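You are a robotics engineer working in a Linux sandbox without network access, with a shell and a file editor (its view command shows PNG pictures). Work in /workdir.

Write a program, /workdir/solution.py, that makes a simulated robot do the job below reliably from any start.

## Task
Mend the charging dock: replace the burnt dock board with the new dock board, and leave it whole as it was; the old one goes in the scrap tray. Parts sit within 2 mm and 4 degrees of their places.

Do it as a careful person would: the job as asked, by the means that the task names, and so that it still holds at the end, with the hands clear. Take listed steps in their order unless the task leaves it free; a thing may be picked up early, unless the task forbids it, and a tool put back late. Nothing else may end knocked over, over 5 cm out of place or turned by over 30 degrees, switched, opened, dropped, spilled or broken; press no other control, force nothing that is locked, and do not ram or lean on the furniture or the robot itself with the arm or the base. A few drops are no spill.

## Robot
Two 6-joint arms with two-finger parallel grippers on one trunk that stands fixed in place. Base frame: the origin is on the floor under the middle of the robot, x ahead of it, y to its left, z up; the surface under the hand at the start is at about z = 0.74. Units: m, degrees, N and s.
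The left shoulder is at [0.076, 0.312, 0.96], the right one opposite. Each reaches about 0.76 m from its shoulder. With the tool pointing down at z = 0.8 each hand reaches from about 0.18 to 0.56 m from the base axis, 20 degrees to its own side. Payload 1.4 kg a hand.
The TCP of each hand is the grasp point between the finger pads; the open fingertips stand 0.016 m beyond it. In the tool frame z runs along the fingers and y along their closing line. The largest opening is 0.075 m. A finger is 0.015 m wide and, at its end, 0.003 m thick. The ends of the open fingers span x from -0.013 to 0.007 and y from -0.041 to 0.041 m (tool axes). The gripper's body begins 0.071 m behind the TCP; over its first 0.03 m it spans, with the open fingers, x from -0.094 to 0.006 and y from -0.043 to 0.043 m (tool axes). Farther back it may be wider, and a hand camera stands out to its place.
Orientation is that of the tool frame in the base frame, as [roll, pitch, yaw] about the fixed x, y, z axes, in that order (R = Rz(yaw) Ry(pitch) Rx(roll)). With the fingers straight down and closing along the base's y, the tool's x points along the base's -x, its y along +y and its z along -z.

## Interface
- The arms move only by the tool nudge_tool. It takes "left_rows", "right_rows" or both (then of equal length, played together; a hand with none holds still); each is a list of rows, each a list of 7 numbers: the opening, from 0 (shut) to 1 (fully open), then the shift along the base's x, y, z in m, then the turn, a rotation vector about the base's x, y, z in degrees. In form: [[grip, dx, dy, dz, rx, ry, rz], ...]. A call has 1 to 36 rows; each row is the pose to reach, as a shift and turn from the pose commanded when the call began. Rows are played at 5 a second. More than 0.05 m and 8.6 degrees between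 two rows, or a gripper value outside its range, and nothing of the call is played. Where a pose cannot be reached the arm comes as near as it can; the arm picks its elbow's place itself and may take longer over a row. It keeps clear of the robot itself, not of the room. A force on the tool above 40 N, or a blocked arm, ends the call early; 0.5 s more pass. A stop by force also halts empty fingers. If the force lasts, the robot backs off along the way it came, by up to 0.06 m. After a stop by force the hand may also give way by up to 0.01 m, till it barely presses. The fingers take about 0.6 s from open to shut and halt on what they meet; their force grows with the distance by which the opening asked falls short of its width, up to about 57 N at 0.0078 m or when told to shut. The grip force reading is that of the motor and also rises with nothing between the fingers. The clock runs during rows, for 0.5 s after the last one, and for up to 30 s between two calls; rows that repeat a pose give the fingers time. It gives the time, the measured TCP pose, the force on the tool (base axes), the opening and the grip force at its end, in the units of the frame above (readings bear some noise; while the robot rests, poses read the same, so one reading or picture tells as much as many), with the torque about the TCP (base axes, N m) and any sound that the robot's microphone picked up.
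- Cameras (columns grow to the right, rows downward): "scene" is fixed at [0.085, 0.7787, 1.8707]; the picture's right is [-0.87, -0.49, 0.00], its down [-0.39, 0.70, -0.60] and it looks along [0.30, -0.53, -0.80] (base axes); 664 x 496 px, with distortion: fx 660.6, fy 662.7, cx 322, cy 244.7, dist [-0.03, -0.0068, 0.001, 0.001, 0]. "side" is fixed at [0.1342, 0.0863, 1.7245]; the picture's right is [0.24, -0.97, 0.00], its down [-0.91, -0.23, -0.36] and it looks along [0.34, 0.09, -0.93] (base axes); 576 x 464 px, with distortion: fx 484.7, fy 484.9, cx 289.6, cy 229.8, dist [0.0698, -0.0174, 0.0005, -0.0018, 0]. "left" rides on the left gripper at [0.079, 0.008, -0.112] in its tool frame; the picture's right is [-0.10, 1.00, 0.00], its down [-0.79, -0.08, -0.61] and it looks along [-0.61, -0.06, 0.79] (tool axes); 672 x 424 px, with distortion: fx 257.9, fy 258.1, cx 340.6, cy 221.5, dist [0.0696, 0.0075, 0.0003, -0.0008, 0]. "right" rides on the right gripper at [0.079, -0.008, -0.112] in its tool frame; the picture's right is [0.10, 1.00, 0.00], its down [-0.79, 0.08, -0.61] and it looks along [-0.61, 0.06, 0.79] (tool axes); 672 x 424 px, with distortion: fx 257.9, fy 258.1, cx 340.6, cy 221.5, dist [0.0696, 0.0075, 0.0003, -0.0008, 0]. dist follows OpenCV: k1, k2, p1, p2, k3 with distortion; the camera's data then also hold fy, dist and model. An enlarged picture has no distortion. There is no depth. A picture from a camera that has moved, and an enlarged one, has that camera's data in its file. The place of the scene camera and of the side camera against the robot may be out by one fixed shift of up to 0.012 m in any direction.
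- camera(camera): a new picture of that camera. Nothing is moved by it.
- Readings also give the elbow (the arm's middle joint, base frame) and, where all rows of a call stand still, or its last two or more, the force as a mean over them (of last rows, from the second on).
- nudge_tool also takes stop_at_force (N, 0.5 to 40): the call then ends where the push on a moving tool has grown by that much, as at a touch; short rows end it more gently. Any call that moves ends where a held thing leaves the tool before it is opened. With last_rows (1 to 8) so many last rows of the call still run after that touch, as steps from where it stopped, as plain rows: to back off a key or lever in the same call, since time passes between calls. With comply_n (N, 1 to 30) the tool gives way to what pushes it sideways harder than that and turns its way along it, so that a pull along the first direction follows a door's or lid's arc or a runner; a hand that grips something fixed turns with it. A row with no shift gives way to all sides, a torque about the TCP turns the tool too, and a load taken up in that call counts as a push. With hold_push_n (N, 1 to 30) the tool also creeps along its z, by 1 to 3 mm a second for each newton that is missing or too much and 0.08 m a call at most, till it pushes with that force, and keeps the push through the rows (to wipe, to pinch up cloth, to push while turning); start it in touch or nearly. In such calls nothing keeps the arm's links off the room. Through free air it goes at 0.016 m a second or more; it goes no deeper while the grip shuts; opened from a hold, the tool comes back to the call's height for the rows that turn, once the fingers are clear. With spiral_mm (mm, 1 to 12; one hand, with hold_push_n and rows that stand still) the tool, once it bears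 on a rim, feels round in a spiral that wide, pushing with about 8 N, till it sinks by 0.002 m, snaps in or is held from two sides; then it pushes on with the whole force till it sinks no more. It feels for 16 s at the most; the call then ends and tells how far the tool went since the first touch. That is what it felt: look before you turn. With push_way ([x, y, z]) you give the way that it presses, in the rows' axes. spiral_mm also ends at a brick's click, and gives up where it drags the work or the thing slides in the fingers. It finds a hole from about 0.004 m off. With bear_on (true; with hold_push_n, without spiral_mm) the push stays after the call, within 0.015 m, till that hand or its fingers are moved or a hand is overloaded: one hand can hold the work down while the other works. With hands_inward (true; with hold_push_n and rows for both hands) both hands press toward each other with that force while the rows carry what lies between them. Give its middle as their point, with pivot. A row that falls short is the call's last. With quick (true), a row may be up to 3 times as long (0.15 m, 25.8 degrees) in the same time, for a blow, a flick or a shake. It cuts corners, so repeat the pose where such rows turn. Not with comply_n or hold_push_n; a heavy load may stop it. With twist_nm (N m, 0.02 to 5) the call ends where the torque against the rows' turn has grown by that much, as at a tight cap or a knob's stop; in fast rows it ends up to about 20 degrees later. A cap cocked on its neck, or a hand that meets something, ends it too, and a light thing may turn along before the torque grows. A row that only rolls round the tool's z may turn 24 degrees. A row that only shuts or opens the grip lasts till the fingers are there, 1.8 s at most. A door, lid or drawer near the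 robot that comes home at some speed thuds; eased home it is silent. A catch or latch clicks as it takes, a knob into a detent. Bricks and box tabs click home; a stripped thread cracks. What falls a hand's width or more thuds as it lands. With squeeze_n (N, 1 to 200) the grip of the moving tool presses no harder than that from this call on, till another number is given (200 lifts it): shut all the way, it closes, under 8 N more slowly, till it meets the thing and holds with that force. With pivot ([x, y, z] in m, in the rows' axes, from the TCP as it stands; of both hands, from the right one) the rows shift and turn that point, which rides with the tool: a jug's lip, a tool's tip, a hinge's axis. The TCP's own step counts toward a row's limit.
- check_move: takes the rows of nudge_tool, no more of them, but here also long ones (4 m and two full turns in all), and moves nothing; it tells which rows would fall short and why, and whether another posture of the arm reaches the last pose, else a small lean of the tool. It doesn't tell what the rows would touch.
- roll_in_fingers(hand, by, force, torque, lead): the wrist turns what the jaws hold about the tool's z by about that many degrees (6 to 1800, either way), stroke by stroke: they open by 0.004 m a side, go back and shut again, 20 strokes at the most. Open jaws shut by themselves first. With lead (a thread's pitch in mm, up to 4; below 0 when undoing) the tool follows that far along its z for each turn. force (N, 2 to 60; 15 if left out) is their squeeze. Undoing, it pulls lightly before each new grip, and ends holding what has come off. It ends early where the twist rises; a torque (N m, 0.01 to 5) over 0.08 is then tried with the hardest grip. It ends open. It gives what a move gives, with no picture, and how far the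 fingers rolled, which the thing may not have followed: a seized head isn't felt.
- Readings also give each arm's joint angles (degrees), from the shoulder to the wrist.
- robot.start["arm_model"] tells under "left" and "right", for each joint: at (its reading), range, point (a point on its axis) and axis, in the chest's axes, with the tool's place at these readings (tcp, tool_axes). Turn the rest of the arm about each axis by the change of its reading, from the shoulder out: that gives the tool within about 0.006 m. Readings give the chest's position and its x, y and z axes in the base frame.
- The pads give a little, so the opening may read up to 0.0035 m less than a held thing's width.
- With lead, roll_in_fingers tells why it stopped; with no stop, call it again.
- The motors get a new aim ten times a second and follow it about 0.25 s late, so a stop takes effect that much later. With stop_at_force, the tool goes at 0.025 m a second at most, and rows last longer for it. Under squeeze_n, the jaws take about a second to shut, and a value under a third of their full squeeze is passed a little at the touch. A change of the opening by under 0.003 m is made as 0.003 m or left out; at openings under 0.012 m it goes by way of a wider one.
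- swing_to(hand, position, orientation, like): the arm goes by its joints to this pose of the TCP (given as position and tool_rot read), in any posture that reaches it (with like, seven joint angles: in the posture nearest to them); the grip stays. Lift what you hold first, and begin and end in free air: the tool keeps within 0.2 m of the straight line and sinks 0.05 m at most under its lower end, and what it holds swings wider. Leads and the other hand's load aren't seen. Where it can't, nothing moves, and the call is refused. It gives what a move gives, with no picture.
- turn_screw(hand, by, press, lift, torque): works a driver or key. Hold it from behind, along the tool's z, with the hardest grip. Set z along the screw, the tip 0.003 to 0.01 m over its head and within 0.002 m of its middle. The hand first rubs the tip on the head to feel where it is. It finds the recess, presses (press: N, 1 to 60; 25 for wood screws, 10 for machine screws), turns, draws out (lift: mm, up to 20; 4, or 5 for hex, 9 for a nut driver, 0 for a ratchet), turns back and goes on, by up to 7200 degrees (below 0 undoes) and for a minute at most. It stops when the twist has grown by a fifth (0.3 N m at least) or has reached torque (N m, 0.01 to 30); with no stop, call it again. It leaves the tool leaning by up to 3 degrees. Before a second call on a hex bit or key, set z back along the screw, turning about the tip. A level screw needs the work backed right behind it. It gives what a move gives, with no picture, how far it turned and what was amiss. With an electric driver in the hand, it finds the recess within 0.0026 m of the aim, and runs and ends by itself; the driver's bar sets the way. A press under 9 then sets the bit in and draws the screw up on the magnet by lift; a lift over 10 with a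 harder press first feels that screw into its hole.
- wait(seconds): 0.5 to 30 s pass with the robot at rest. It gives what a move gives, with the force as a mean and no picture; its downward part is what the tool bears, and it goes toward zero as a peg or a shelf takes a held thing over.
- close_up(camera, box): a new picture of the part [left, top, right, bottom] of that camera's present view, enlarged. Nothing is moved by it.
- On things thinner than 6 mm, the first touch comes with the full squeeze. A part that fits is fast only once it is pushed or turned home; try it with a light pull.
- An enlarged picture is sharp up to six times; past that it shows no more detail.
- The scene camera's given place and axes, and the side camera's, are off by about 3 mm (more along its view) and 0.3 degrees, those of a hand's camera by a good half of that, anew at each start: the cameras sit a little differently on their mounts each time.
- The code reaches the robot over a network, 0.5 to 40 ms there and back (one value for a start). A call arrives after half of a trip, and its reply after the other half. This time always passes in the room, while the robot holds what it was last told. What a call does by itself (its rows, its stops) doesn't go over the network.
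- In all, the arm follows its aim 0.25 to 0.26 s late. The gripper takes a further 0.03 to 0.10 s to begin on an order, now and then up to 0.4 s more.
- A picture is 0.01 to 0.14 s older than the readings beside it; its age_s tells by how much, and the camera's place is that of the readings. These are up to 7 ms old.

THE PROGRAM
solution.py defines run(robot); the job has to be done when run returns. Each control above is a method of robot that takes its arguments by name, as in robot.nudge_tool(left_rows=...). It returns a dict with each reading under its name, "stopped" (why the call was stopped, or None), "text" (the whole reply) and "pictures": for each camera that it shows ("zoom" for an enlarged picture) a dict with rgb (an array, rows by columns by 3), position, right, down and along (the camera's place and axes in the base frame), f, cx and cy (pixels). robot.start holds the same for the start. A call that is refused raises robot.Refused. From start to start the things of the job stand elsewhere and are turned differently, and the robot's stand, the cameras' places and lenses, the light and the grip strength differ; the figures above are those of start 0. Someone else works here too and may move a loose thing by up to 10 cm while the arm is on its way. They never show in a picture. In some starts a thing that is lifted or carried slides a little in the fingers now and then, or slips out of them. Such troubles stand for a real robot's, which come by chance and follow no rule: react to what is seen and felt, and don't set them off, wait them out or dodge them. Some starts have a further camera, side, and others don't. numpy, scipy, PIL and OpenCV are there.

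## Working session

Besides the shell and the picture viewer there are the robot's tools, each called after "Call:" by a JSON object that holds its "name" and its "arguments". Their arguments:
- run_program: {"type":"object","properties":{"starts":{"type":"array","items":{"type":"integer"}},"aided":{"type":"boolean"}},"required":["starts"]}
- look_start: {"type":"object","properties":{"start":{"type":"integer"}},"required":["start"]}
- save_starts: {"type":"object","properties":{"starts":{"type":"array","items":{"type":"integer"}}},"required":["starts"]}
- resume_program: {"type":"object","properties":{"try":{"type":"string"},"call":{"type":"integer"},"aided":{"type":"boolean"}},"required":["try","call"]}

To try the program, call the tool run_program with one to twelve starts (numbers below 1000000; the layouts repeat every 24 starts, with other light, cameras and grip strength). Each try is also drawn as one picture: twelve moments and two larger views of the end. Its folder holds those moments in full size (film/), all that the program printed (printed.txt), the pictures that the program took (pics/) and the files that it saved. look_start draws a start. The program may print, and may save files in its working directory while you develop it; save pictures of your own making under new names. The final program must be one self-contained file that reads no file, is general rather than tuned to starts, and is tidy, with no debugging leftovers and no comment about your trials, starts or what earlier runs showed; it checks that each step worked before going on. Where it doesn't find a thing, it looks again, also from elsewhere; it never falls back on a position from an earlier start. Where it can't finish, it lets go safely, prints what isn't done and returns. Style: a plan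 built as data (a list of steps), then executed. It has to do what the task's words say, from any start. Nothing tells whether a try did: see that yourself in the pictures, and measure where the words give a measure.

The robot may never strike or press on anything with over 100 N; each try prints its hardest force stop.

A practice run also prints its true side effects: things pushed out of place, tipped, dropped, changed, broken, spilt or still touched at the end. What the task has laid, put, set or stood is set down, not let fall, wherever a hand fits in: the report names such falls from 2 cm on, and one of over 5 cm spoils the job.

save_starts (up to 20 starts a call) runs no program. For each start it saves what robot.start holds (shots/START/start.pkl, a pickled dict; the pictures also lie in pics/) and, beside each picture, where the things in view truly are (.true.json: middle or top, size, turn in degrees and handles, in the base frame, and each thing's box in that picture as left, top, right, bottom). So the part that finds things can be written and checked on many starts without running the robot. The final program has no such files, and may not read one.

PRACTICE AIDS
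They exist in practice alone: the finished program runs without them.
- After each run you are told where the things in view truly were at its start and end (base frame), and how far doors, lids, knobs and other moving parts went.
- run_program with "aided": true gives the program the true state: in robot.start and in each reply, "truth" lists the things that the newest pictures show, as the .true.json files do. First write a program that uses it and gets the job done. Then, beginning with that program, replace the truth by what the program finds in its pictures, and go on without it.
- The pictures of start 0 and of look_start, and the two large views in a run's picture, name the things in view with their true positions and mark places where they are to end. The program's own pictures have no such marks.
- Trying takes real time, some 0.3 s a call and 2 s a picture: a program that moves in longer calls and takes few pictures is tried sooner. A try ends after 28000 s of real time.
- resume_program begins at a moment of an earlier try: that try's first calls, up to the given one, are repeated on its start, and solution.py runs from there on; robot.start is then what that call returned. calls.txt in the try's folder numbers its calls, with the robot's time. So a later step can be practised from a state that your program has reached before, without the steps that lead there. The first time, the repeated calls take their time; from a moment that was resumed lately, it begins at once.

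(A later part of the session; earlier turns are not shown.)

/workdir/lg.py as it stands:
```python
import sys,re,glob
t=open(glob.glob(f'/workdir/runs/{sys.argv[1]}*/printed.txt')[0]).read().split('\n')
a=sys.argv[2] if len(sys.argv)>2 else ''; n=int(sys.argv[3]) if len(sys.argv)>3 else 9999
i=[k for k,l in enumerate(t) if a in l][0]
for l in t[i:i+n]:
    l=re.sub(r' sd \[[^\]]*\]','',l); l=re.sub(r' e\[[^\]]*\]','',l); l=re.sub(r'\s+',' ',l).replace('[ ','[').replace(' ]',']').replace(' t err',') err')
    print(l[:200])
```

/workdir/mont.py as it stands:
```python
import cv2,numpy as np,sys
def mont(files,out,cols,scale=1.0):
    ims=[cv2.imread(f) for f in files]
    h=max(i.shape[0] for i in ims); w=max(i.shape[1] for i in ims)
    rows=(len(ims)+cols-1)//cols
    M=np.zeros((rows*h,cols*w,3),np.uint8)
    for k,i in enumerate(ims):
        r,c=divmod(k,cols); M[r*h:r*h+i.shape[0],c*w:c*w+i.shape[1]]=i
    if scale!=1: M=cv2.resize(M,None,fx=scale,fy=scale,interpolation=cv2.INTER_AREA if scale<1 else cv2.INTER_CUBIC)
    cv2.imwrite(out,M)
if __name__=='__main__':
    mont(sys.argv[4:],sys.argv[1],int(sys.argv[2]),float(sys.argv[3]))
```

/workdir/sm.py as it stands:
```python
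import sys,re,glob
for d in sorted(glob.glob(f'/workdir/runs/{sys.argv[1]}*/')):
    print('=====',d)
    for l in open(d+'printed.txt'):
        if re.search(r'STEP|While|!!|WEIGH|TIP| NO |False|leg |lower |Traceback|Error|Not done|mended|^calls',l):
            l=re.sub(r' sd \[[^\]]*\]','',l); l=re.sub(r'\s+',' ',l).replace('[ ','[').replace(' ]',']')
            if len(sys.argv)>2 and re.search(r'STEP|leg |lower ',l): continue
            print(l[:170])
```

Call:
{"name": "run_program", "arguments": {"starts": [51,26,30,37,41,46], "aided": true}}

```text
start 51: the program ran to its end; ended at 477 s after 396 calls; force stops 0; side effects: none; picture: runs/023_start51/film.png
truly, at the start (base frame, m): dock base middle [0.507, 0.104, 0.75], turned -67.0 degrees; new dock board middle [0.698, 0.304, 0.76], turned -25.0 degrees; dock cover middle [0.507, 0.104, 0.781], turned -67.0 degrees; burnt dock board middle [0.507, 0.104, 0.759], turned -67.0 degrees; dock scrap top [0.656, 0.066, 0.744], turned 130.0 degrees; rubber stamp middle [0.425, 0.1, 0.779], turned -86.0 degrees; board rest middle [0.657, 0.278, 0.747], turned -109.0 degrees; scrap tray middle [0.656, 0.066, 0.754], turned 130.0 degrees
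truly, at the end (base frame, m): dock base middle [0.508, 0.097, 0.75], turned -67.0 degrees; new dock board middle [0.508, 0.098, 0.759], turned -68.0 degrees; steel weight middle [0.508, 0.097, 0.755], turned -67.0 degrees; dock cover middle [0.508, 0.097, 0.781], turned -68.0 degrees; burnt dock board middle [0.662, 0.066, 0.758], turned 86.0 degrees; dock scrap top [0.656, 0.066, 0.744], turned 130.0 degrees; rubber stamp middle [0.425, 0.1, 0.779], turned -86.0 degrees
 left (378,-42,101.2 y-135.2 t err [-0.6 -0.8  0.2] 0.0 F[-0.9, 1.8, 0.2] e[ 0.  0.  0. -0.  0. -0.]
  see#136 c377 left base ok q0.73 s1.00 c0.86 inn [ 0.2 -1.4 -0.8 -0.  -0.1 -0.1] sd [2.1 1.5 1.1 0.3 0.4 0.3] (372,-48,0.0 y-45.2 t0.0) err [-2.3  3.   0.2] -0.2 tt0 
  settle c378 left (379,-41,82.0 y-135.1 t err [0.5 0.6 0.9] 0.1 F[0.1, -0.3, 0.2] e[ 0.   0.1  0.  -0.1 -0.1 -0. ]
  see#137 c379 left base ok q0.73 s1.00 c0.86 inn [-0.2  0.4  0.1  0.1  0.  -0. ] sd [2.  1.4 1.  0.3 0.4 0.3] (372,-48,0.0 y-45.2 t0.0) err [-2.3  3.   0.2] -0.2 tt0 
  settle c380 left (378,-42,64.0 y-135.1 t err [-0.1 -0.   1. ] 0.1 F[-0.1, -0.5, 0.7] e[ 0.   0.1 -0.  -0.1 -0.1 -0.1]
  see#138 c381 left base ok q0.73 s0.97 c0.84 inn [-0.1 -0.6 -0.   0.   0.  -0. ] sd [1.8 1.2 1.  0.3 0.3 0.3] (372,-48,0.0 y-45.2 t0.0) err [-2.3  3.   0.2] -0.2 tt0 
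  fingers c382 left (0.0, 200) -> 55.1 51.9N
  settle c383 left (378,-42,73.1 y-135.1 t err [-0.2  0.  -0.5] 0.1 F[0.5, -0.3, -3.5] e[ 0.  -0.1  0.1 -0.1 -0.1 -0.1]
  settle c384 left (378,-42,85.7 y-135.1 t err [ 0.2 -0.4  0.1] 0.1 F[-1.2, 1.3, -4.1] e[ 0.  -0.2  0.5 -0.3 -0.1 -0.1]
  settle c385 left (380,-42,102.5 y-134.9 t err [ 1.7 -0.4  0.9] 0.6 F[1.4, -1.6, -3.3] e[ 0.   0.3 -0.4  0.7 -0.  -0. ]
  see#139 c386 left base ok q0.73 s0.94 c0.82 inn [ 0.2 -0.1  0.3  0.   0.1  0.1] sd [1.8 1.8 1.8 2.2 2.2 2.2] (374,-49,39.1 y-45.0 t0.5) err [-1.1  3.   1.3] -0.0 tt0 
  leg base left tilt 8 w56 goal 1 (506,104,0.0 y-66.9 t0.0) t514
  travel c387 left (513,107,86.5 y-156.9 t172.0) err [-1.3  0.1 -1.8]
  see#140 c388 left base ok q0.74 s0.94 c0.80 inn [-0. -0.  0.  0. -0. -0.] sd [2.  2.  2.  2.5 2.5 2.5] (505,104,23.2 y-67.0 t0.1) err [-1.4  6.   0.3] 1.0 tt0 
  settle c390 left (515,107,70.7 y-156.8 t err [ 0.9 -0.3  1.4] 0.2 F[-0.1, -0.3, -2.8] e[ 0.   0.   0.3 -0.1  0.  -0. ]
  lower c391 base [ 0.7  0.9 -0.1  0.2 -0.2  0. ] F[2.1, -0.5, -0.2]
  bear c392 left 0 F[4.6, -1.5, 2.5] [514.7 107.1 803.2] w55.1
  fingers c393 left (0.075,) -> 75.0 0.0N
  settle c394 left (513,109,97.6 y-156.9 t err [ 0.3  0.3 -1. ] 0.1 F[-1.0, 0.0, -0.5] e[ 0.  -0.1 -0.   0.2  0.   0. ]
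  see#141 c395 left base ok q0.73 s1.00 c0.91 inn [-0.2  0.3 -0.6 -0.   0.5 -0. ] sd [2.6 2.6 1.9 1.  1.  1.6] (508,102,0.0 y-67.0 t0.0) err [-0.4  5.   0.2] 0.0 tt0 
STEP take the hands clear c395 t534
  travel c396 left (251,329,232.5 y155.0 t179.8) err [ 0.9 -0.5  2.5]
The dock is mended, and the burnt board lies in the scrap tray.
calls 396 pics 141 time 536 cpu 83

start 26: the program ran to its end; ended at 583 s after 521 calls; force stops 0; side effects: none; picture: runs/023_start26/film.png
truly, at the start (base frame, m): dock base middle [0.48, 0.028, 0.75], turned -97.0 degrees; new dock board middle [0.529, 0.163, 0.754], turned 31.0 degrees; dock cover middle [0.48, 0.028, 0.781], turned -97.0 degrees; burnt dock board middle [0.48, 0.028, 0.759], turned -97.0 degrees; dock scrap top [0.525, -0.22, 0.744], turned -93.0 degrees; rubber stamp middle [0.325, 0.05, 0.779], turned -86.0 degrees; board rest middle [0.505, 0.27, 0.747], turned -86.0 degrees; scrap tray middle [0.525, -0.22, 0.754], turned -93.0 degrees; leaflet middle [0.727, 0.097, 0.873], turned -83.0 degrees
truly, at the end (base frame, m): dock base middle [0.485, 0.044, 0.75], turned -94.0 degrees; new dock board middle [0.485, 0.044, 0.759], turned -94.0 degrees; steel weight middle [0.485, 0.043, 0.755], turned -94.0 degrees; dock cover middle [0.485, 0.044, 0.781], turned -94.0 degrees; burnt dock board middle [0.527, -0.217, 0.758], turned 12.0 degrees; dock scrap top [0.525, -0.22, 0.744], turned -93.0 degrees; board rest middle [0.505, 0.27, 0.747], turned -86.0 degrees; rubber stamp middle [0.325, 0.05, 0.779], turned -86.0 degrees; scrap tray middle [0.525, -0.22, 0.754], turned -93.0 degrees
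0,102.2 y-122.6 t err [-0.  -0.8  0.6] 0.2 F[0.9, 0.3, 0.6] e[-0.1  0.2 -0.1  0.2 -0.   0. ]
  see#184 c500 left base ok q0.63 s1.00 c0.84 inn [ 0.  -0.4 -0.9 -0.   0.1 -0.1] sd [2.2 1.5 1.1 0.3 0.4 0.4] (453,54,0.0 y-32.5 t0.0) err [ -0.2 -13.    0.2] -2.5 tt0 
  settle c502 left (457,60,81.9 y-122.5 t err [ 0.  -0.4  0.4] 0.1 F[-0.4, 0.5, 0.3] e[-0.1  0.   0.   0.   0.   0. ]
  see#185 c503 left base ok q0.60 s1.00 c0.83 inn [-0.1  0.   0.   0.   0.1  0. ] sd [2.2 1.5 1.1 0.3 0.4 0.3] (453,54,0.0 y-32.4 t0.0) err [ -0.1 -13.    0.2] -2.4 tt0 
  settle c505 left (456,62,63.9 y-122.4 t err [-1.1  1.5  0.4] 0.2 F[-1.0, 1.0, -0.6] e[ 0.   0.2 -0.4 -0.1  0.   0. ]
  see#186 c506 left base ok q0.59 s0.98 c0.81 inn [0.  1.  0.1 0.  0.1 0.1] sd [2.  1.4 1.1 0.3 0.4 0.3] (453,54,0.0 y-32.4 t0.0) err [ -0.  -13.1   0.2] -2.4 tt0 
  fingers c507 left (0.0, 200) -> 55.1 58.1N
  settle c508 left (456,60,72.7 y-122.9 t err [-0.6 -1.1 -1.1] 0.4 F[3.0, -2.5, -3.5] e[-0.1 -0.3  0.2 -0.1  0.   0. ]
  settle c509 left (457,61,85.5 y-122.5 t err [ 0.5  0.6 -0.3] 0.1 F[-2.1, 1.5, -3.3] e[ 0.1 -0.1  0.2 -0.1  0.   0.1]
  settle c510 left (456,61,101.7 y-122.4 t err [-0.5 -0.  -0.1] 0.3 F[-0.7, 0.5, -4.4] e[ 0.  -0.2  0.2 -0.4  0.  -0.2]
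  see#187 c511 left base ok q0.59 s0.95 c0.72 inn [-0.8  0.5  0.1 -0.   0.1  0.1] sd [1.9 1.8 1.8 2.2 2.2 2.2] (452,55,38.0 y-32.1 t0.3) err [  1.  -13.3   1.1] -2.1 tt0 
  leg base left tilt 16 w56 goal 12 (486,31,0.0 y-96.4 t0.0) t635
  travel c512 left (495,28,92.1 y173.4 t163.6) err [ 1.3 -2.6  3.4]
  see#188 c513 left base ok q0.68 s0.95 c0.65 inn [-0.  -0.   0.1  0.1 -0.  -0. ] sd [2.  2.  2.  2.5 2.5 2.5] (488,28,28.4 y-96.5 t0.9) err [  1.1 -14.9   1.6] -2.5 tt0 
  settle c515 left (493,31,67.1 y173.2 t err [-0.8  0.7 -2.6] 0.6 F[-1.0, 0.0, -2.8] e[-0.  -0.6  0.5 -0.6  0.   0. ]
  lower c516 base [ 0.4  0.7  1.2 -0.1  0.   0.1] F[-0.9, -0.5, -0.4]
  bear c517 left 0 F[-3.2, 1.6, -0.2] [494.   29.9 804.3] w55.1
  fingers c518 left (0.075,) -> 75.0 0.0N
  settle c519 left (493,30,102.6 y173.6 t err [-0.4  1.4 -0.2] 0.6 F[0.8, -0.7, 0.0] e[ 0.  -0.5  1.  -1.   0.   0. ]
  see#189 c520 left base ok q0.68 s1.00 c0.93 inn [ 0.2  0.6  0.8  0.4 -0.1 -0.1] sd [2.5 2.9 2.  1.  1.  1.6] (485,31,0.0 y-96.3 t0.0) err [  0.2 -12.8   0.2] -2.3 tt0 
STEP take the hands clear c520 t649
  travel c521 left (249,331,229.6 y155.0 t179.5) err [-0.6  1.5 -0.4]
The dock is mended, and the burnt board lies in the scrap tray.
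calls 521 pics 189 time 651 cpu 98

start 30: the program ran to its end; ended at 418 s after 364 calls; force stops 0; side effects: none; picture: runs/023_start30/film.png
truly, at the start (base frame, m): dock base middle [0.518, 0.109, 0.75], turned -119.0 degrees; new dock board middle [0.634, 0.346, 0.754], turned 30.0 degrees; dock cover middle [0.518, 0.109, 0.781], turned -119.0 degrees; burnt dock board middle [0.518, 0.109, 0.759], turned -119.0 degrees; dock scrap top [0.575, -0.17, 0.744], turned -93.0 degrees; rubber stamp middle [0.375, 0.1, 0.779], turned -86.0 degrees; board rest middle [0.555, 0.32, 0.747], turned -86.0 degrees; scrap tray middle [0.575, -0.17, 0.754], turned -93.0 degrees
truly, at the end (base frame, m): dock base middle [0.525, 0.114, 0.75], turned -119.0 degrees; new dock board middle [0.526, 0.114, 0.759], turned -119.0 degrees; steel weight middle [0.526, 0.114, 0.755], turned -119.0 degrees; dock cover middle [0.525, 0.114, 0.781], turned -119.0 degrees; burnt dock board middle [0.578, -0.167, 0.758], turned -3.0 degrees; dock scrap top [0.575, -0.17, 0.744], turned -93.0 degrees; rubber stamp middle [0.375, 0.1, 0.779], turned -86.0 degrees; board rest middle [0.555, 0.32, 0.747], turned -86.0 degrees; scrap tray middle [0.575, -0.17, 0.754], turned -93.0 degrees
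21,102.0 y105.2 t err [ 1.2 -0.4  0.5] 0.3 F[0.5, -1.0, 0.1] e[ 0.  -0.6  1.3 -0.8 -0.1 -0.1]
  see#126 c344 left base ok q0.74 s1.00 c0.92 inn [ 0.1  0.3  0.1  0.  -0.  -0.1] sd [1.7 2.1 1.2 0.4 0.4 0.4] (362,-114,0.0 y-165.0 t0.0) err [-6.  -1.6  0.2] 0.0 tt0 
  settle c346 left (364,-122,81.8 y104.9 t err [ 0.1 -0.6  0.3] 0.2 F[-1.5, 1.3, 0.4] e[ 0.   0.1 -0.1  0.2  0.   0. ]
  see#127 c347 left base ok q0.73 s1.00 c0.91 inn [-0.3 -0.3  0.3  0.   0.  -0. ] sd [2.  2.5 1.4 0.5 0.4 0.4] (362,-114,0.0 y-165.0 t0.0) err [-6.  -1.6  0.2] 0.0 tt0 
  settle c349 left (364,-122,64.0 y105.0 t err [ 0.2 -1.2  0.5] 0.3 F[-0.1, 0.0, 0.6] e[-0.1  0.   0.1  0.2  0.   0. ]
  see#128 c350 left base ok q0.72 s1.00 c0.91 inn [ 0.3 -0.1 -0.5  0.1 -0.   0.1] sd [1.5 1.9 1.2 0.4 0.3 0.4] (362,-113,0.0 y-165.0 t0.0) err [-6.  -1.5  0.2] 0.0 tt0 
  fingers c351 left (0.0, 200) -> 55.0 55.1N
  settle c352 left (364,-122,73.5 y104.9 t err [ 0.1 -0.4 -0.9] 0.1 F[-1.6, 1.4, -4.3] e[ 0.  -0.2  0.3 -0.1  0.   0. ]
  settle c353 left (364,-122,87.1 y104.9 t err [ 0.3 -0.6  0.7] 0.2 F[0.3, -1.0, -3.3] e[ 0.   0.1 -0.   0.1  0.1  0. ]
  settle c354 left (364,-122,101.7 y104.9 t err [ 0.  -0.6 -0.7] 0.1 F[-0.5, 0.1, -4.2] e[ 0.  -0.  -0.1  0.2  0.   0. ]
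  see#129 c355 left base ok q0.69 s0.96 c0.83 inn [-0.1  0.2  0.3  0.3  0.1  0.1] sd [1.9 1.9 1.8 2.2 2.2 2.2] (362,-114,37.5 y-164.9 t0.5) err [-4.9 -1.2  1.6] 0.1 tt0 
  leg base left tilt 16 w56 goal 12 (520,114,0.0 y-118.7 t0.0) t469
  travel c356 left (528,111,93.7 y150.8 t164.0) err [0.2 1.2 4.6]
  see#130 c357 left base ok q0.69 s0.96 c0.84 inn [-0.  0.  0.  0.  0.  0.] sd [2.  2.  2.  2.5 2.5 2.5] (521,115,29.6 y-119.0 t0.1) err [-2.3  0.3 -0.3] -0.0 tt0 
  settle c358 left (528,109,70.8 y150.9 t err [ 0.2 -0.4  0.7] 0.3 F[0.1, -0.6, -1.9] e[ 0.   0.2 -0.3  0.4  0.   0.1]
  lower c359 base [-1.2  2.3 -1.1  0.5  0.   0. ] F[-0.3, -0.3, -0.3]
  bear c360 left 0 F[-1.9, -0.4, 0.9] [530.3 110.2 802.4] w55.0
  fingers c361 left (0.075,) -> 74.9 0.1N
  settle c362 left (529,111,97.3 y151.3 t err [-1.5  0.3 -2.6] 0.7 F[0.0, 0.3, -0.3] e[-0.1 -0.4  0.1 -0.3 -0.4  0. ]
  see#131 c363 left base ok q0.75 s1.00 c0.93 inn [ 0.6  0.3  0.2 -0.2  0.5 -0.2] sd [2.2 2.9 1.9 1.  0.8 1.6] (523,112,-0.0 y-118.6 t0.0) err [-1.8 -2.   0.1] 0.4 tt0 
STEP take the hands clear c363 t482
  travel c364 left (250,327,229.9 y154.9 t179.7) err [ 0.5 -2.6 -0.1]
The dock is mended, and the burnt board lies in the scrap tray.
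calls 364 pics 131 time 483 cpu 71

start 37: the program ran to its end; ended at 445 s after 384 calls; force stops 0; side effects: none; picture: runs/023_start37/film.png
truly, at the start (base frame, m): dock base middle [0.441, 0.189, 0.75], turned -84.0 degrees; new dock board middle [0.494, 0.071, 0.754], turned -126.0 degrees; dock cover middle [0.441, 0.189, 0.781], turned -84.0 degrees; burnt dock board middle [0.441, 0.189, 0.759], turned -84.0 degrees; dock scrap top [0.525, -0.12, 0.744], turned -93.0 degrees; rubber stamp middle [0.325, 0.15, 0.779], turned -86.0 degrees; board rest middle [0.505, 0.37, 0.747], turned -86.0 degrees; scrap tray middle [0.525, -0.12, 0.754], turned -93.0 degrees
truly, at the end (base frame, m): dock base middle [0.439, 0.171, 0.75], turned -86.0 degrees; new dock board middle [0.439, 0.171, 0.759], turned -86.0 degrees; steel weight middle [0.439, 0.171, 0.755], turned -86.0 degrees; dock cover middle [0.439, 0.171, 0.781], turned -86.0 degrees; burnt dock board middle [0.524, -0.123, 0.758], turned 101.0 degrees; dock scrap top [0.525, -0.12, 0.744], turned -93.0 degrees; rubber stamp middle [0.325, 0.15, 0.779], turned -86.0 degrees; board rest middle [0.505, 0.37, 0.747], turned -86.0 degrees; scrap tray middle [0.525, -0.12, 0.754], turned -93.0 degrees
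9,100.5 y-103.5 t err [-0.7 -0.5  0.3] 0.2 F[0.5, -0.4, 0.0] e[-0.1  0.   0.  -0.2 -0.   0.1]
  see#131 c365 left base ok q0.67 s1.00 c0.80 inn [ 0.6 -1.2 -0.8  0.  -0.2 -0.2] sd [2.2 1.5 1.  0.3 0.4 0.3] (429,239,-0.0 y-13.3 t0.0) err [-11.5  16.2   0.1] 1.7 tt0 
  settle c366 left (432,249,81.2 y-103.4 t err [0.1 0.2 1. ] 0.2 F[-0.8, 0.2, 0.0] e[ 0.   0.2 -0.1  0.   0.   0.1]
  see#132 c367 left base ok q0.67 s0.99 c0.78 inn [-0.3 -0.6 -0.4 -0.  -0.1 -0. ] sd [2.1 1.4 0.9 0.3 0.4 0.3] (429,239,-0.0 y-13.3 t0.0) err [-11.7  16.2   0.1] 1.7 tt0 
  settle c368 left (432,249,62.1 y-103.3 t err [ 0.2 -0.7 -0.1] 0.3 F[0.3, 0.6, 0.8] e[ 0.  -0.  -0.   0.1  0.3  0. ]
  see#133 c369 left base ok q0.67 s0.96 c0.72 inn [ 0.1 -0.4 -0.1 -0.  -0.1 -0.1] sd [1.9 1.3 0.9 0.3 0.4 0.3] (429,239,-0.0 y-13.3 t0.0) err [-11.8  16.2   0.1] 1.7 tt0 
  fingers c370 left (0.0, 200) -> 55.1 51.9N
  settle c372 left (431,249,71.9 y-103.2 t err [0.5 0.2 0.2] 0.1 F[0.8, -0.3, -2.7] e[ 0.1 -0.   0.1  0.   0.   0. ]
  settle c373 left (431,249,83.6 y-103.3 t err [ 0.1 -0.1 -0.1] 0.2 F[-1.1, 0.4, -4.5] e[ 0.   0.   0.   0.1 -0.2 -0. ]
  settle c374 left (431,249,100.5 y-103.3 t err [0.  0.  0.8] 0.2 F[0.5, -0.2, -3.9] e[-0.   0.2 -0.1  0.  -0.1  0. ]
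  see#134 c375 left base ok q0.62 s0.94 c0.74 inn [-0.3 -0.2  0.   0.  -0.1 -0. ] sd [1.8 1.7 1.7 2.2 2.2 2.2] (429,239,38.8 y-13.4 t0.3) err [-12.   16.2   1.9] 1.6 tt0 
  leg base left tilt 0 w56 goal 9 (429,187,0.0 y-84.4 t0.0) t496
  travel c376 left (440,187,87.5 y-174.3 t179.8) err [ 1.3 -0.8  0.8]
  see#135 c377 left base ok q0.74 s0.93 c0.86 inn [-0. -0.  0.  0.  0.  0.] sd [2.  2.  2.  2.5 2.5 2.5] (430,186,25.8 y-84.3 t0.4) err [-10.6  16.2   1. ] 1.7 tt1 
  settle c378 left (438,188,68.2 y-174.3 t err [-0.5 -0.3  0.5] 0.1 F[-0.4, -0.5, -3.7] e[ 0.   0.3 -0.3  0.2 -0.1 -0.1]
  lower c379 base [ 0.1  1.2  0.4  0.2 -0.1  0.1] F[-0.5, -1.4, -0.3]
  bear c380 left 0 F[-0.6, 0.1, 2.7] [439.3 188.4 801.7] w55.1
  fingers c381 left (0.075,) -> 74.9 0.1N
  settle c382 left (438,190,97.8 y-174.5 t err [ 0.3  0.5 -0.4] 0.5 F[0.3, -0.3, -0.2] e[ 0.  -0.5  0.7 -0.6  0.   0.3]
  see#136 c383 left base ok q0.78 s1.00 c0.94 inn [-1.   0.3  0.9 -0.3  0.3  0.2] sd [2.2 2.9 1.8 1.1 0.9 1.6] (431,187,0.0 y-84.3 t0.0) err [-7.7 16.1  0.2] 1.7 tt0 
STEP take the hands clear c383 t507
  travel c384 left (251,329,232.0 y154.9 t179.7) err [ 1.2 -1.2  2. ]
The dock is mended, and the burnt board lies in the scrap tray.
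calls 384 pics 136 time 509 cpu 72

start 41: the program ran to its end; ended at 431 s after 371 calls; force stops 0; side effects: none; picture: runs/023_start41/film.png
truly, at the start (base frame, m): dock base middle [0.424, 0.064, 0.75], turned -100.0 degrees; new dock board middle [0.345, 0.33, 0.758], turned 59.0 degrees; dock cover middle [0.424, 0.064, 0.781], turned -100.0 degrees; burnt dock board middle [0.424, 0.064, 0.759], turned -100.0 degrees; dock scrap top [0.525, -0.17, 0.744], turned -93.0 degrees; rubber stamp middle [0.325, 0.1, 0.779], turned -86.0 degrees; board rest middle [0.382, 0.291, 0.747], turned -124.0 degrees; scrap tray middle [0.525, -0.17, 0.754], turned -93.0 degrees; leaflet middle [0.73, 0.015, 0.873], turned -102.0 degrees
truly, at the end (base frame, m): dock base middle [0.424, 0.063, 0.75], turned -100.0 degrees; new dock board middle [0.424, 0.063, 0.759], turned -101.0 degrees; dock cover middle [0.424, 0.063, 0.781], turned -101.0 degrees; burnt dock board middle [0.521, -0.171, 0.758], turned -168.0 degrees; dock scrap top [0.525, -0.17, 0.744], turned -93.0 degrees; board rest middle [0.382, 0.291, 0.747], turned -124.0 degrees; rubber stamp middle [0.325, 0.1, 0.779], turned -86.0 degrees; scrap tray middle [0.525, -0.17, 0.754], turned -93.0 degrees
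ttle c351 left (494,143,100.3 y-104.6 t err [-0.8 -0.1  0.1] 0.2 F[0.8, 0.6, 0.2] e[-0.   0.   0.1 -0.3  0.   0. ]
  see#129 c352 left base ok q0.68 s1.00 c0.83 inn [ 0.2  1.4 -0.6 -0.  -0.   0.1] sd [2.  1.4 1.1 0.3 0.4 0.3] (492,133,0.0 y-14.6 t0.0) err [-5.8  8.2  0.2] 1.4 tt0 
  settle c353 left (496,143,81.1 y-104.8 t err [0.7 0.1 0.9] 0.2 F[0.4, 0.3, 0.9] e[ 0.1 -0.2  0.6 -0.5  0.2  0.2]
  see#130 c354 left base ok q0.68 s0.99 c0.82 inn [-0.1 -0.  -1.  -0.1  0.1 -0. ] sd [1.9 1.3 1.  0.3 0.4 0.3] (492,133,0.0 y-14.6 t0.0) err [-5.8  8.3  0.2] 1.4 tt0 
  settle c355 left (495,144,62.1 y-104.3 t err [-0.1  0.8 -0.1] 0.5 F[1.1, -0.5, 0.0] e[ 0.   0.   0.  -0.1 -0.4 -0.4]
  see#131 c356 left base ok q0.68 s0.97 c0.78 inn [-0.1 -0.7 -0.6 -0.1 -0.  -0. ] sd [1.9 1.3 1.1 0.3 0.4 0.3] (492,133,0.0 y-14.6 t0.0) err [-5.9  8.3  0.2] 1.4 tt0 
  fingers c357 left (0.0, 200) -> 55.0 53.5N
  settle c359 left (496,145,72.2 y-104.2 t err [ 1.3 -0.3  0.7] 0.5 F[1.2, -0.2, -2.4] e[-0.2  0.   0.2  0.1 -0.5  0. ]
  settle c360 left (496,146,83.2 y-104.1 t err [ 0.9  0.8 -0.3] 0.2 F[-2.1, 0.2, -2.8] e[ 0.1  0.  -0.1  0.3 -0.   0. ]
  settle c361 left (495,144,99.2 y-104.2 t err [ 0.2 -0.9 -0.3] 0.3 F[-0.3, -0.7, -3.2] e[-0.1  0.2 -0.4  0.5 -0.  -0.1]
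  see#132 c362 left base ok q0.64 s0.94 c0.80 inn [-0.3 -0.1 -0.  -0.1  0.1  0.1] sd [1.8 1.8 1.8 2.2 2.2 2.2] (492,132,37.7 y-14.5 t0.2) err [-5.6  6.4  2.8] 1.5 tt0 
  leg base left tilt 0 w56 goal 9 (416,66,0.0 y-99.6 t0.0) t475
  travel c363 left (426,64,88.9 y170.7 t179.3) err [-1.2 -0.5  2.3]
  see#133 c364 left base ok q0.75 s0.94 c0.85 inn [-0.  -0.1  0.   0.   0.1  0. ] sd [2.  2.  2.  2.5 2.5 2.5] (415,66,27.3 y-99.5 t0.4) err [-8.5  2.7  1.5] 0.5 tt1 
  settle c365 left (429,63,68.1 y170.7 t err [ 1.3 -0.6  0.5] 0.5 F[0.0, 0.1, -2.2] e[-0.1  0.1  0.   0.3 -0.3 -0.1]
  lower c366 base [ 0.4  1.9  0.4  0.4 -0.   0.1] F[1.4, 0.0, 1.4]
  bear c367 left 0 F[-2.2, 1.7, 1.8] [427.8  63.1 801.3] w55.0
  fingers c368 left (0.075,) -> 75.0 0.0N
  settle c369 left (425,65,97.3 y170.7 t err [-1.9  0.7 -0.9] 0.4 F[0.2, 0.0, -1.0] e[-0.1  0.1 -0.4 -0.  -0.1  0. ]
  see#134 c370 left base ok q0.75 s1.00 c0.93 inn [-0.6  0.1  1.6 -0.2 -0.1  0. ] sd [2.2 2.8 1.8 1.1 0.9 1.6] (417,65,0.0 y-99.5 t0.0) err [-7.2  2.4  0.2] 0.5 tt0 
STEP take the hands clear c370 t488
  travel c371 left (249,328,230.9 y154.8 t179.8) err [-1.3 -2.   0.9]
The dock is mended, and the burnt board lies in the scrap tray.
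calls 371 pics 134 time 490 cpu 69

start 46: the program ran to its end; ended at 471 s after 391 calls; force stops 0; side effects: none; picture: runs/023_start46/film.png
truly, at the start (base frame, m): dock base middle [0.481, 0.092, 0.75], turned -132.0 degrees; new dock board middle [0.574, -0.036, 0.754], turned -157.0 degrees; dock cover middle [0.481, 0.092, 0.781], turned -132.0 degrees; burnt dock board middle [0.481, 0.092, 0.759], turned -132.0 degrees; dock scrap top [0.575, -0.22, 0.744], turned -93.0 degrees; rubber stamp middle [0.375, 0.05, 0.779], turned -86.0 degrees; board rest middle [0.555, 0.27, 0.747], turned -86.0 degrees; scrap tray middle [0.575, -0.22, 0.754], turned -93.0 degrees
truly, at the end (base frame, m): dock base middle [0.482, 0.1, 0.75], turned -131.0 degrees; new dock board middle [0.482, 0.1, 0.759], turned -131.0 degrees; steel weight middle [0.482, 0.1, 0.755], turned -131.0 degrees; dock cover middle [0.482, 0.1, 0.781], turned -131.0 degrees; burnt dock board middle [0.574, -0.22, 0.758], turned 12.0 degrees; dock scrap top [0.575, -0.22, 0.744], turned -93.0 degrees; rubber stamp middle [0.375, 0.05, 0.779], turned -86.0 degrees; board rest middle [0.555, 0.27, 0.747], turned -86.0 degrees; scrap tray middle [0.575, -0.22, 0.754], turned -93.0 degrees
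71 left (467,126,100.9 y-165.9 t err [-0.1 -0.1 -0.1] 0.2 F[0.6, 0.7, 0.6] e[ 0.  -0.   0.  -0.  -0.3  0. ]
  see#133 c372 left base ok q0.73 s1.00 c0.92 inn [-0.1 -0.4 -0.8 -0.   0.1 -0. ] sd [1.7 2.  1.1 0.4 0.4 0.4] (458,124,0.0 y-75.9 t0.0) err [ 9.3 -2.   0.2] -0.9 tt0 
  settle c373 left (467,126,81.1 y-166.1 t err [-0.3 -0.   0.1] 0.2 F[0.1, -0.1, 0.1] e[ 0.   0.1 -0.1  0.1  0.   0.2]
  see#134 c374 left base ok q0.73 s1.00 c0.91 inn [ 0.1  0.2  0.  -0.  -0.1  0.1] sd [1.6 1.9 1.  0.4 0.3 0.3] (458,124,0.0 y-75.9 t0.0) err [ 9.3 -2.   0.2] -0.9 tt0 
  settle c375 left (467,127,63.5 y-166.0 t err [-0.4  0.5  0.5] 0.1 F[0.9, -0.1, 0.2] e[ 0.   0.1 -0.  -0.1  0.   0.1]
  see#135 c376 left base ok q0.71 s0.97 c0.88 inn [-0.7  0.7  0.2  0.   0.   0.1] sd [1.4 1.6 0.9 0.3 0.3 0.3] (458,124,0.0 y-75.9 t0.0) err [ 9.4 -2.   0.2] -0.9 tt0 
  fingers c377 left (0.0, 200) -> 55.1 55.7N
  settle c378 left (466,126,71.9 y-165.8 t err [1.1 0.2 1. ] 0.3 F[1.0, -0.4, -3.6] e[ 0.  -0.4  1.  -0.9  0.   0. ]
  settle c380 left (464,126,83.2 y-165.9 t err [-0.9  0.2  0.3] 0.2 F[1.2, 0.3, -3.0] e[ 0.   0.4 -0.6  0.4 -0.1  0. ]
  settle c381 left (465,126,98.5 y-166.1 t err [-0.   0.4 -0.4] 0.3 F[0.6, 0.2, -4.1] e[ 0.  -0.1  0.1 -0.1 -0.2  0.2]
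  see#136 c382 left base ok q0.74 s0.93 c0.81 inn [-0.1 -0.7 -0.4 -0.2  0.1 -0. ] sd [1.9 1.9 1.8 2.2 2.2 2.2] (458,125,37.3 y-76.1 t0.4) err [ 8.8 -2.5  0.5] -1.1 tt0 
  leg base left tilt 8 w56 goal 6 (492,96,0.0 y-132.0 t0.0) t537
  travel c383 left (498,91,87.8 y137.9 t172.3) err [-0.1  0.1  1.5]
  see#137 c384 left base ok q0.72 s0.93 c0.82 inn [ 0.  -0.   0.   0.1 -0.  -0. ] sd [2.  2.  2.  2.5 2.5 2.5] (492,96,26.6 y-132.1 t0.1) err [ 9.8 -3.8  0.8] -1.1 tt0 
  settle c385 left (498,91,68.2 y137.9 t err [ 0.1 -0.1  1.1] 0.1 F[-0.3, 0.6, -3.0] e[ 0.   0.   0.2 -0.2  0.   0. ]
  lower c386 base [ 0.3  0.   0.8  0.2 -0.1 -0.1] F[0.2, -0.2, 0.9]
  bear c387 left 0 F[-3.5, 1.6, 1.9] [497.8  92.  801.7] w55.1
  fingers c388 left (0.075,) -> 75.0 0.0N
  settle c389 left (497,91,97.0 y138.0 t err [ 0.3  0.7 -0.9] 0.4 F[-0.4, 1.0, -1.2] e[ 0.1 -0.7  1.1 -0.9  0.   0.1]
  see#138 c390 left base ok q0.74 s1.00 c0.93 inn [ 0.1  0.7  0.9  0.1 -0.2 -0.1] sd [2.3 3.  2.  1.1 0.9 1.6] (492,98,0.0 y-132.1 t0.0) err [10.4 -2.4  0.2] -1.1 tt0 
STEP take the hands clear c390 t549
  travel c391 left (251,331,233.4 y155.1 t179.3) err [1.4 0.9 3.4]
The dock is mended, and the burnt board lies in the scrap tray.
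calls 391 pics 138 time 551 cpu 86
```

```bash
cd /workdir && python3 sm.py 023 x | cut -c1-175 | grep -v "heard"
```

```text
===== /workdir/runs/023_start26/
TIP 0.029780443002038783 1.893890848557008 -2.8283032308010836 
 see#48 c118 side cover NO q0.39 s0.93 c0.50 inn [-1.9 -0.8 -5.1 -0.1 0. -1.1] (323,236,-0.0 y-27.5 t0.1) err [-0.2 3.6 -0.2] 1.5 tt0 
 see#49 c119 scene cover NO q0.42 s0.47 c0.42 inn [12.2 2.1 -0.2 0.4 -0.2 3.5] (342,207,-0.0 y-121.9 t0.1) err [19.5 -24.6 -0.2] -92.9 tt0 
 find cover False in ['side', 'scene'] 
 find weight False in ['side', 'scene'] 
 see#106 c294 left base NO q0.41 s0.70 c0.62 inn [3.2 -1.7 -6.3 0.7 -0.1 -0.3] (452,61,0.0 y-30.9 t0.0) err [-0.3 -8.3 0.2] -0.9 tt0 
While trying to seat the cover: the base is not seen where it should be 
 see#109 c298 side base NO q0.09 s0.78 c0.50 inn [-2.2 -1.5 -2.8 0.2 0.2 -4.6] (451,88,0.0 y4.7 t0.0) err [-0.6 19.5 0.2] 34.7 tt0 
 find base False in ['side', 'scene'] 
While trying to seat the cover: the cover is not in its seat 
 see#127 c344 left base NO q0.36 s0.65 c0.62 inn [1.9 1.6 3. 0.5 0.4 -0.2] (453,53,0.0 y-31.8 t0.0) err [0.6 -14.8 0.2] -1.8 tt0 
While trying to seat the cover: the base is not seen where it should be 
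 see#130 c348 side base NO q0.08 s0.76 c0.52 inn [-10.9 -2.3 -8.3 0. 0.2 -2.8] (466,79,0.0 y5.9 t0.1) err [14.4 10.9 0.2] 35.9 tt0 
 find base False in ['side', 'scene'] 
 see#140 c379 left base NO q0.37 s0.67 c0.62 inn [-1.8 2.8 -1.7 0.6 1.4 0.] (453,53,0.0 y-31.8 t0.0) err [0.6 -14.8 0.2] -1.8 tt0 
While trying to seat the cover: the base is not seen where it should be 
 see#143 c383 side base NO q0.09 s0.74 c0.50 inn [-7.6 0.3 -10.9 0.2 0.4 -2.7] (469,76,0.0 y5.2 t0.0) err [16.7 8.2 0.2] 35.2 tt0 
 find base False in ['side', 'scene'] 
 see#153 c411 left base NO q0.40 s0.65 c0.62 inn [-0.9 1.5 2.7 1. 1.1 -0.2] (453,53,0.0 y-31.8 t0.0) err [0.5 -14.8 0.2] -1.8 tt0 
While trying to seat the cover: the base is not seen where it should be 
 see#156 c415 side base NO q0.07 s0.76 c0.50 inn [3.8 -5.3 3.2 0.3 -0.4 0.6] (468,78,-0.0 y6.2 t0.1) err [16.3 9.5 0.1] 36.2 tt0 
 find base False in ['side', 'scene'] 
The dock is mended, and the burnt board lies in the scrap tray. 
calls 521 pics 189 time 651 cpu 98 
===== /workdir/runs/023_start30/
TIP -0.6398917690512507 1.7138199349937804 -3.07677721936362 
The dock is mended, and the burnt board lies in the scrap tray. 
calls 364 pics 131 time 483 cpu 71 
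===== /workdir/runs/023_start37/
TIP 0.14999345221703655 1.7441376869998213 -3.0400474559174673 
 see#67 c180 right burnt board NO q0.06 s1.00 c0.10 inn [0.5 -1.6 0.4 -0.2 -0.2 -0.1] (328,-122,-0.0 y120.3 t0.1) err [70.4 64.5 0.3] 1.3 tt0 
While trying to put the burnt board in the scrap tray: the burnt board is not seen where it should be 
 see#119 c329 left base NO q0.18 s0.05 c0.35 inn [0.2 -0.4 -0.1 0. -0. -0.1] (431,238,-0.0 y-13.4 t0.0) err [-9.6 15.4 0.1] 0.6 tt0 
The dock is mended, and the burnt board lies in the scrap tray. 
calls 384 pics 136 time 509 cpu 72 
===== /workdir/runs/023_start41/
 see#6 c6 scene stamp NO q0.56 s1.00 c0.51 inn [0.3 -1.6 0.1 0. 0. -1.8] (421,21,0.0 y-7.5 t0.0) err [96.3 -78.6 0.] 78.5 tt0 
 see#7 c7 side stamp NO q0.62 s0.38 c0.53 inn [1.9 0.8 0. 0. -0. -4.] (347,90,-0.0 y-171.6 t0.0) err [22.4 -10.5 -0.] -85.6 tt0 
 find stamp False in ['side', 'scene'] 
TIP 0.29421156214269 1.9010571641965255 -2.8669742264385634 
The dock is mended, and the burnt board lies in the scrap tray. 
calls 371 pics 134 time 490 cpu 69 
===== /workdir/runs/023_start46/
TIP -2.8101208893496645 1.0115845394688665 -4.124499189996134 
The dock is mended, and the burnt board lies in the scrap tray. 
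calls 391 pics 138 time 551 cpu 86 
===== /workdir/runs/023_start51/
TIP -0.3104482586332854 2.0182629002878856 -3.5032708883762296 
 !! 107 nudge_tool stopped in row 6 (left hand): the held thing left the tool; the commanded pose is now the measured one [] 
While trying to set the cover aside: a move was stopped (stopped in row 6 (left hand): the held thing left the tool; the commanded pose is now the measured one) 
The dock is mended, and the burnt board lies in the scrap tray. 
calls 396 pics 141 time 536 cpu 83 
```

View /workdir/runs/023_start26/film.png

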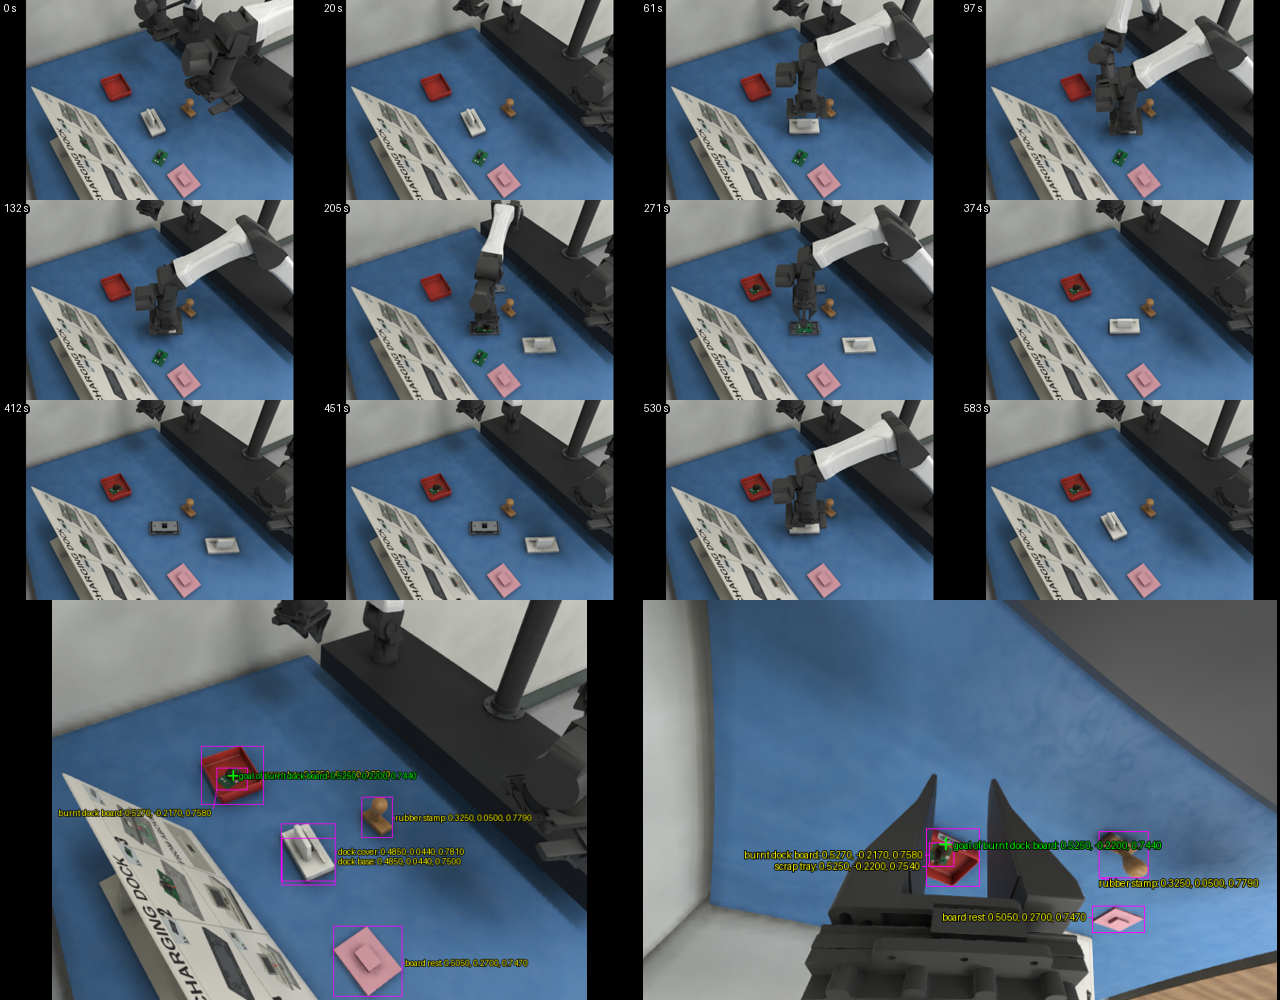

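```bash
cd /workdir && python3 lg.py 023_start26 "see#116" 42 | cut -c1-185; cd runs/023_start26; python3 ../../mont.py ../../v/a.png 3 0.8 f106_base.jpg f127_base.jpg f048_cover.jpg f123_base.jpg f123_cover.jpg f122_cover.jpg
```

```text
 see#116 c313 left cover ok q0.63 s0.91 c0.79 inn [-0. -0. 0. -0. 0. 0.] (454,51,20.6 y-31.3 t0.0) err [1.2 -14.8 -0.6] -1.3 tt2 [0.2 -0.1 10.3 -0.1 -0. 0.]
 see#116 c313 left base ok q0.36 s0.19 c0.38 inn [-1.7 1.3 -1.9 -0.6 0.2 0.2] (454,52,0.0 y-31.3 t0.0) err [2. -17.3 0.2] -1.3 tt0 
 settle c316 left (459,60,71.6 y-121.3) err [-0.1 0.1 -0.3] 0.3 F[-0.2, 0.3, -0.2]
 see#117 c317 left cover ok q0.63 s0.91 c0.79 inn [0. 0. 0. 0. -0. 0.] (454,52,20.0 y-31.3 t0.2) err [2.9 -14.3 0.9] -1.3 tt2 [-0.1 -0.2 9.8 -0.2 -0.1 0.1]
 see#117 c317 left base ok q0.31 s0.20 c0.37 inn [-0.9 -0.4 -1.7 -0. 0.3 0.4] (454,52,0.0 y-31.3 t0.0) err [2.1 -17.4 0.2] -1.3 tt0 
 lower c318 cover [1.2 0.7 3.3 -0.1 -0.3 0.1] F[-1.0, 0.0, 1.9]
 bear c319 left 2.5 F[-0.9, 1.7, 1.1] [460.4 60.8 805.] w55.1
 see#118 c320 left cover ok q0.68 s0.89 c0.79 inn [-0. -0. 0. -0. 0. 0.] (455,52,13.5 y-31.1 t0.1) err [4.2 -14.9 1.3] -1.1 tt2 [0.8 0.9 3.2 -0. -0.1 0.1]
 see#118 c320 left base ok q0.29 s0.20 c0.38 inn [-0.2 -0.9 0.3 -0.2 -0. 0.3] (454,52,0.0 y-31.3 t0.0) err [2.1 -16.4 0.2] -1.3 tt0 
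 bear c321 left 0 F[1.4, -0.9, 1.7] [461.3 61.1 805.8] w55.1
 fingers c322 left (0.075,) -> 75.0 0.2N
 settle c323 left (461,60,104.3 y-121.1) err [-0.2 -0. 1.1] 0.1 F[1.3, -0.9, -0.5]
 see#119 c324 left base ok q0.45 s1.00 c0.89 inn [0.8 -1.8 -0.7 -1.2 -1. -0.2] (452,53,0.0 y-31.9 t0.0) err [0.2 -14.6 0.2] -1.9 tt0 
 see#119 c324 left cover ok q0.68 s0.94 c0.91 inn [-0. -0.1 -0.6 -1.1 -1. -0.4] (454,54,14.0 y-31.8 t0.7) err [2.1 -13.6 2.9] -1.8 tt0 [1.3 1.7 3.8 -0.4 -0.5 0.1]
While trying to seat the cover: the cover is not in its seat
 travel c326 left (253,330,232.6 y155.3 t179.6) err [3. -0.1 2.6]
 leg cover left tilt 0 w56 goal 0 (452,53,10.2 y-31.9 t0.0) t443
 fingers c329 left (0.075,) -> 75.0 0.0N
 travel c330 left (458,65,123.9 y-122.1 t179.1) err [-1.4 0.8 -0.1]
 see#122 c331 left base ok q0.49 s1.00 c0.90 inn [-0.5 -1.3 -0.6 -0.1 0.2 -0.] (452,53,0.0 y-31.9 t0.0) err [0.4 -14.7 0.2] -1.9 tt0 
 see#122 c331 left cover ok q0.67 s0.96 c0.92 inn [-0. -0. -0. -0. -0.2 -0.1] (454,54,14.0 y-31.8 t0.7) err [2.2 -13.6 2.9] -1.8 tt0 [1.3 1.7 3.8 -0.4 -0.6 0.]
 settle c332 left (459,64,103.6 y-122.0) err [-0. -0.1 -0.4] 0.2 F[0.6, -0.9, 1.2]
 see#123 c333 left base ok q0.52 s1.00 c0.90 inn [0.5 0.9 -0.1 0.1 0. 0.1] (452,53,0.0 y-31.8 t0.0) err [0.5 -14.8 0.2] -1.8 tt0 
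 see#123 c333 left cover ok q0.69 s0.96 c0.91 inn [0. -0.1 -0. -0.1 -0. -0.] (454,54,14.0 y-31.8 t0.8) err [2.3 -13.7 2.9] -1.8 tt0 [1.3 1.6 3.8 -0.5 -0.7 -0.]
 settle c334 left (459,64,84.2 y-121.7) err [-0.2 0. 0.2] 0.4 F[1.0, 0.7, 0.3]
 see#124 c335 left base ok q0.53 s0.98 c0.87 inn [0. 0.2 0. 0.2 0. 0.2] (452,53,0.0 y-31.8 t0.0) err [0.5 -14.8 0.2] -1.8 tt0 
 see#124 c335 left cover ok q0.67 s0.93 c0.88 inn [-0. -0.1 0. -0. -0.1 -0.] (454,54,14.0 y-31.8 t0.8) err [2.3 -13.7 2.9] -1.8 tt0 [1.3 1.6 3.8 -0.5 -0.7 -0.]
 settle c336 left (459,64,66.4 y-121.6) err [-0.6 0.6 0.4] 0.2 F[0.3, 0.2, 0.1]
 see#125 c337 left cover ok q0.69 s0.92 c0.82 inn [-0.4 1. -0.1 -0.1 -0. 0.1] (454,54,14.0 y-31.8 t0.9) err [2.3 -13.7 2.9] -1.8 tt0 [1.3 1.6 3.8 -0.5 -0.7 -0.]
 fingers c338 left (0.0, 200) -> 55.1 58.1N
 settle c339 left (458,62,74.8 y-121.9) err [-0.3 -0.2 -0.5] 0.3 F[-0.5, 0.0, -0.3]
 settle c340 left (460,63,87.2 y-121.9) err [0.8 0.3 -0.1] 0.3 F[2.0, -1.1, -1.1]
 settle c341 left (458,63,103.8 y-121.9) err [-0.5 0.6 0.4] 0.3 F[-0.9, 0.5, -0.9]
 see#126 c342 left cover ok q0.51 s0.90 c0.78 inn [-0.3 0.6 0.1 0.1 -0. -0.1] (454,55,52.5 y-32.0 t0.6) err [2.8 -13.5 3.4] -2.0 tt0 [0.2 2.5 42.3 -0.2 -0.6 -0.1]
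 leg cover left tilt 0 w56 goal 0 (453,53,10.2 y-31.8 t0.0) t460
 travel c343 left (475,90,101.9 y-121.5 t179.3) err [-0.6 0. 2.4]
 see#127 c344 left cover ok q0.62 s0.90 c0.78 inn [0. -0.2 0.1 -0.1 0. -0.] (471,83,50.7 y-31.6 t0.4) err [3.5 -13.3 2.5] -1.6 tt0 
 see#127 c344 left base NO q0.36 s0.65 c0.62 inn [1.9 1.6 3. 0.5 0.4 -0.2] (453,53,0.0 y-31.8 t0.0) err [0.6 -14.8 0.2] -1.8 tt0 
While trying to seat the cover: the base is not seen where it should be
 settle c345 left (477,90,105.7 y-121.4) err [2.3 -0.1 1.8] 0.2 F[2.6, -1.2, -0.9]
 see#130 c348 side base NO q0.08 s0.76 c0.52 inn [-10.9 -2.3 -8.3 0. 0.2 -2.8] (466,79,0.0 y5.9 t0.1) err [14.4 10.9 0.2] 35.9 tt0 
 find base False in ['side', 'scene']
```

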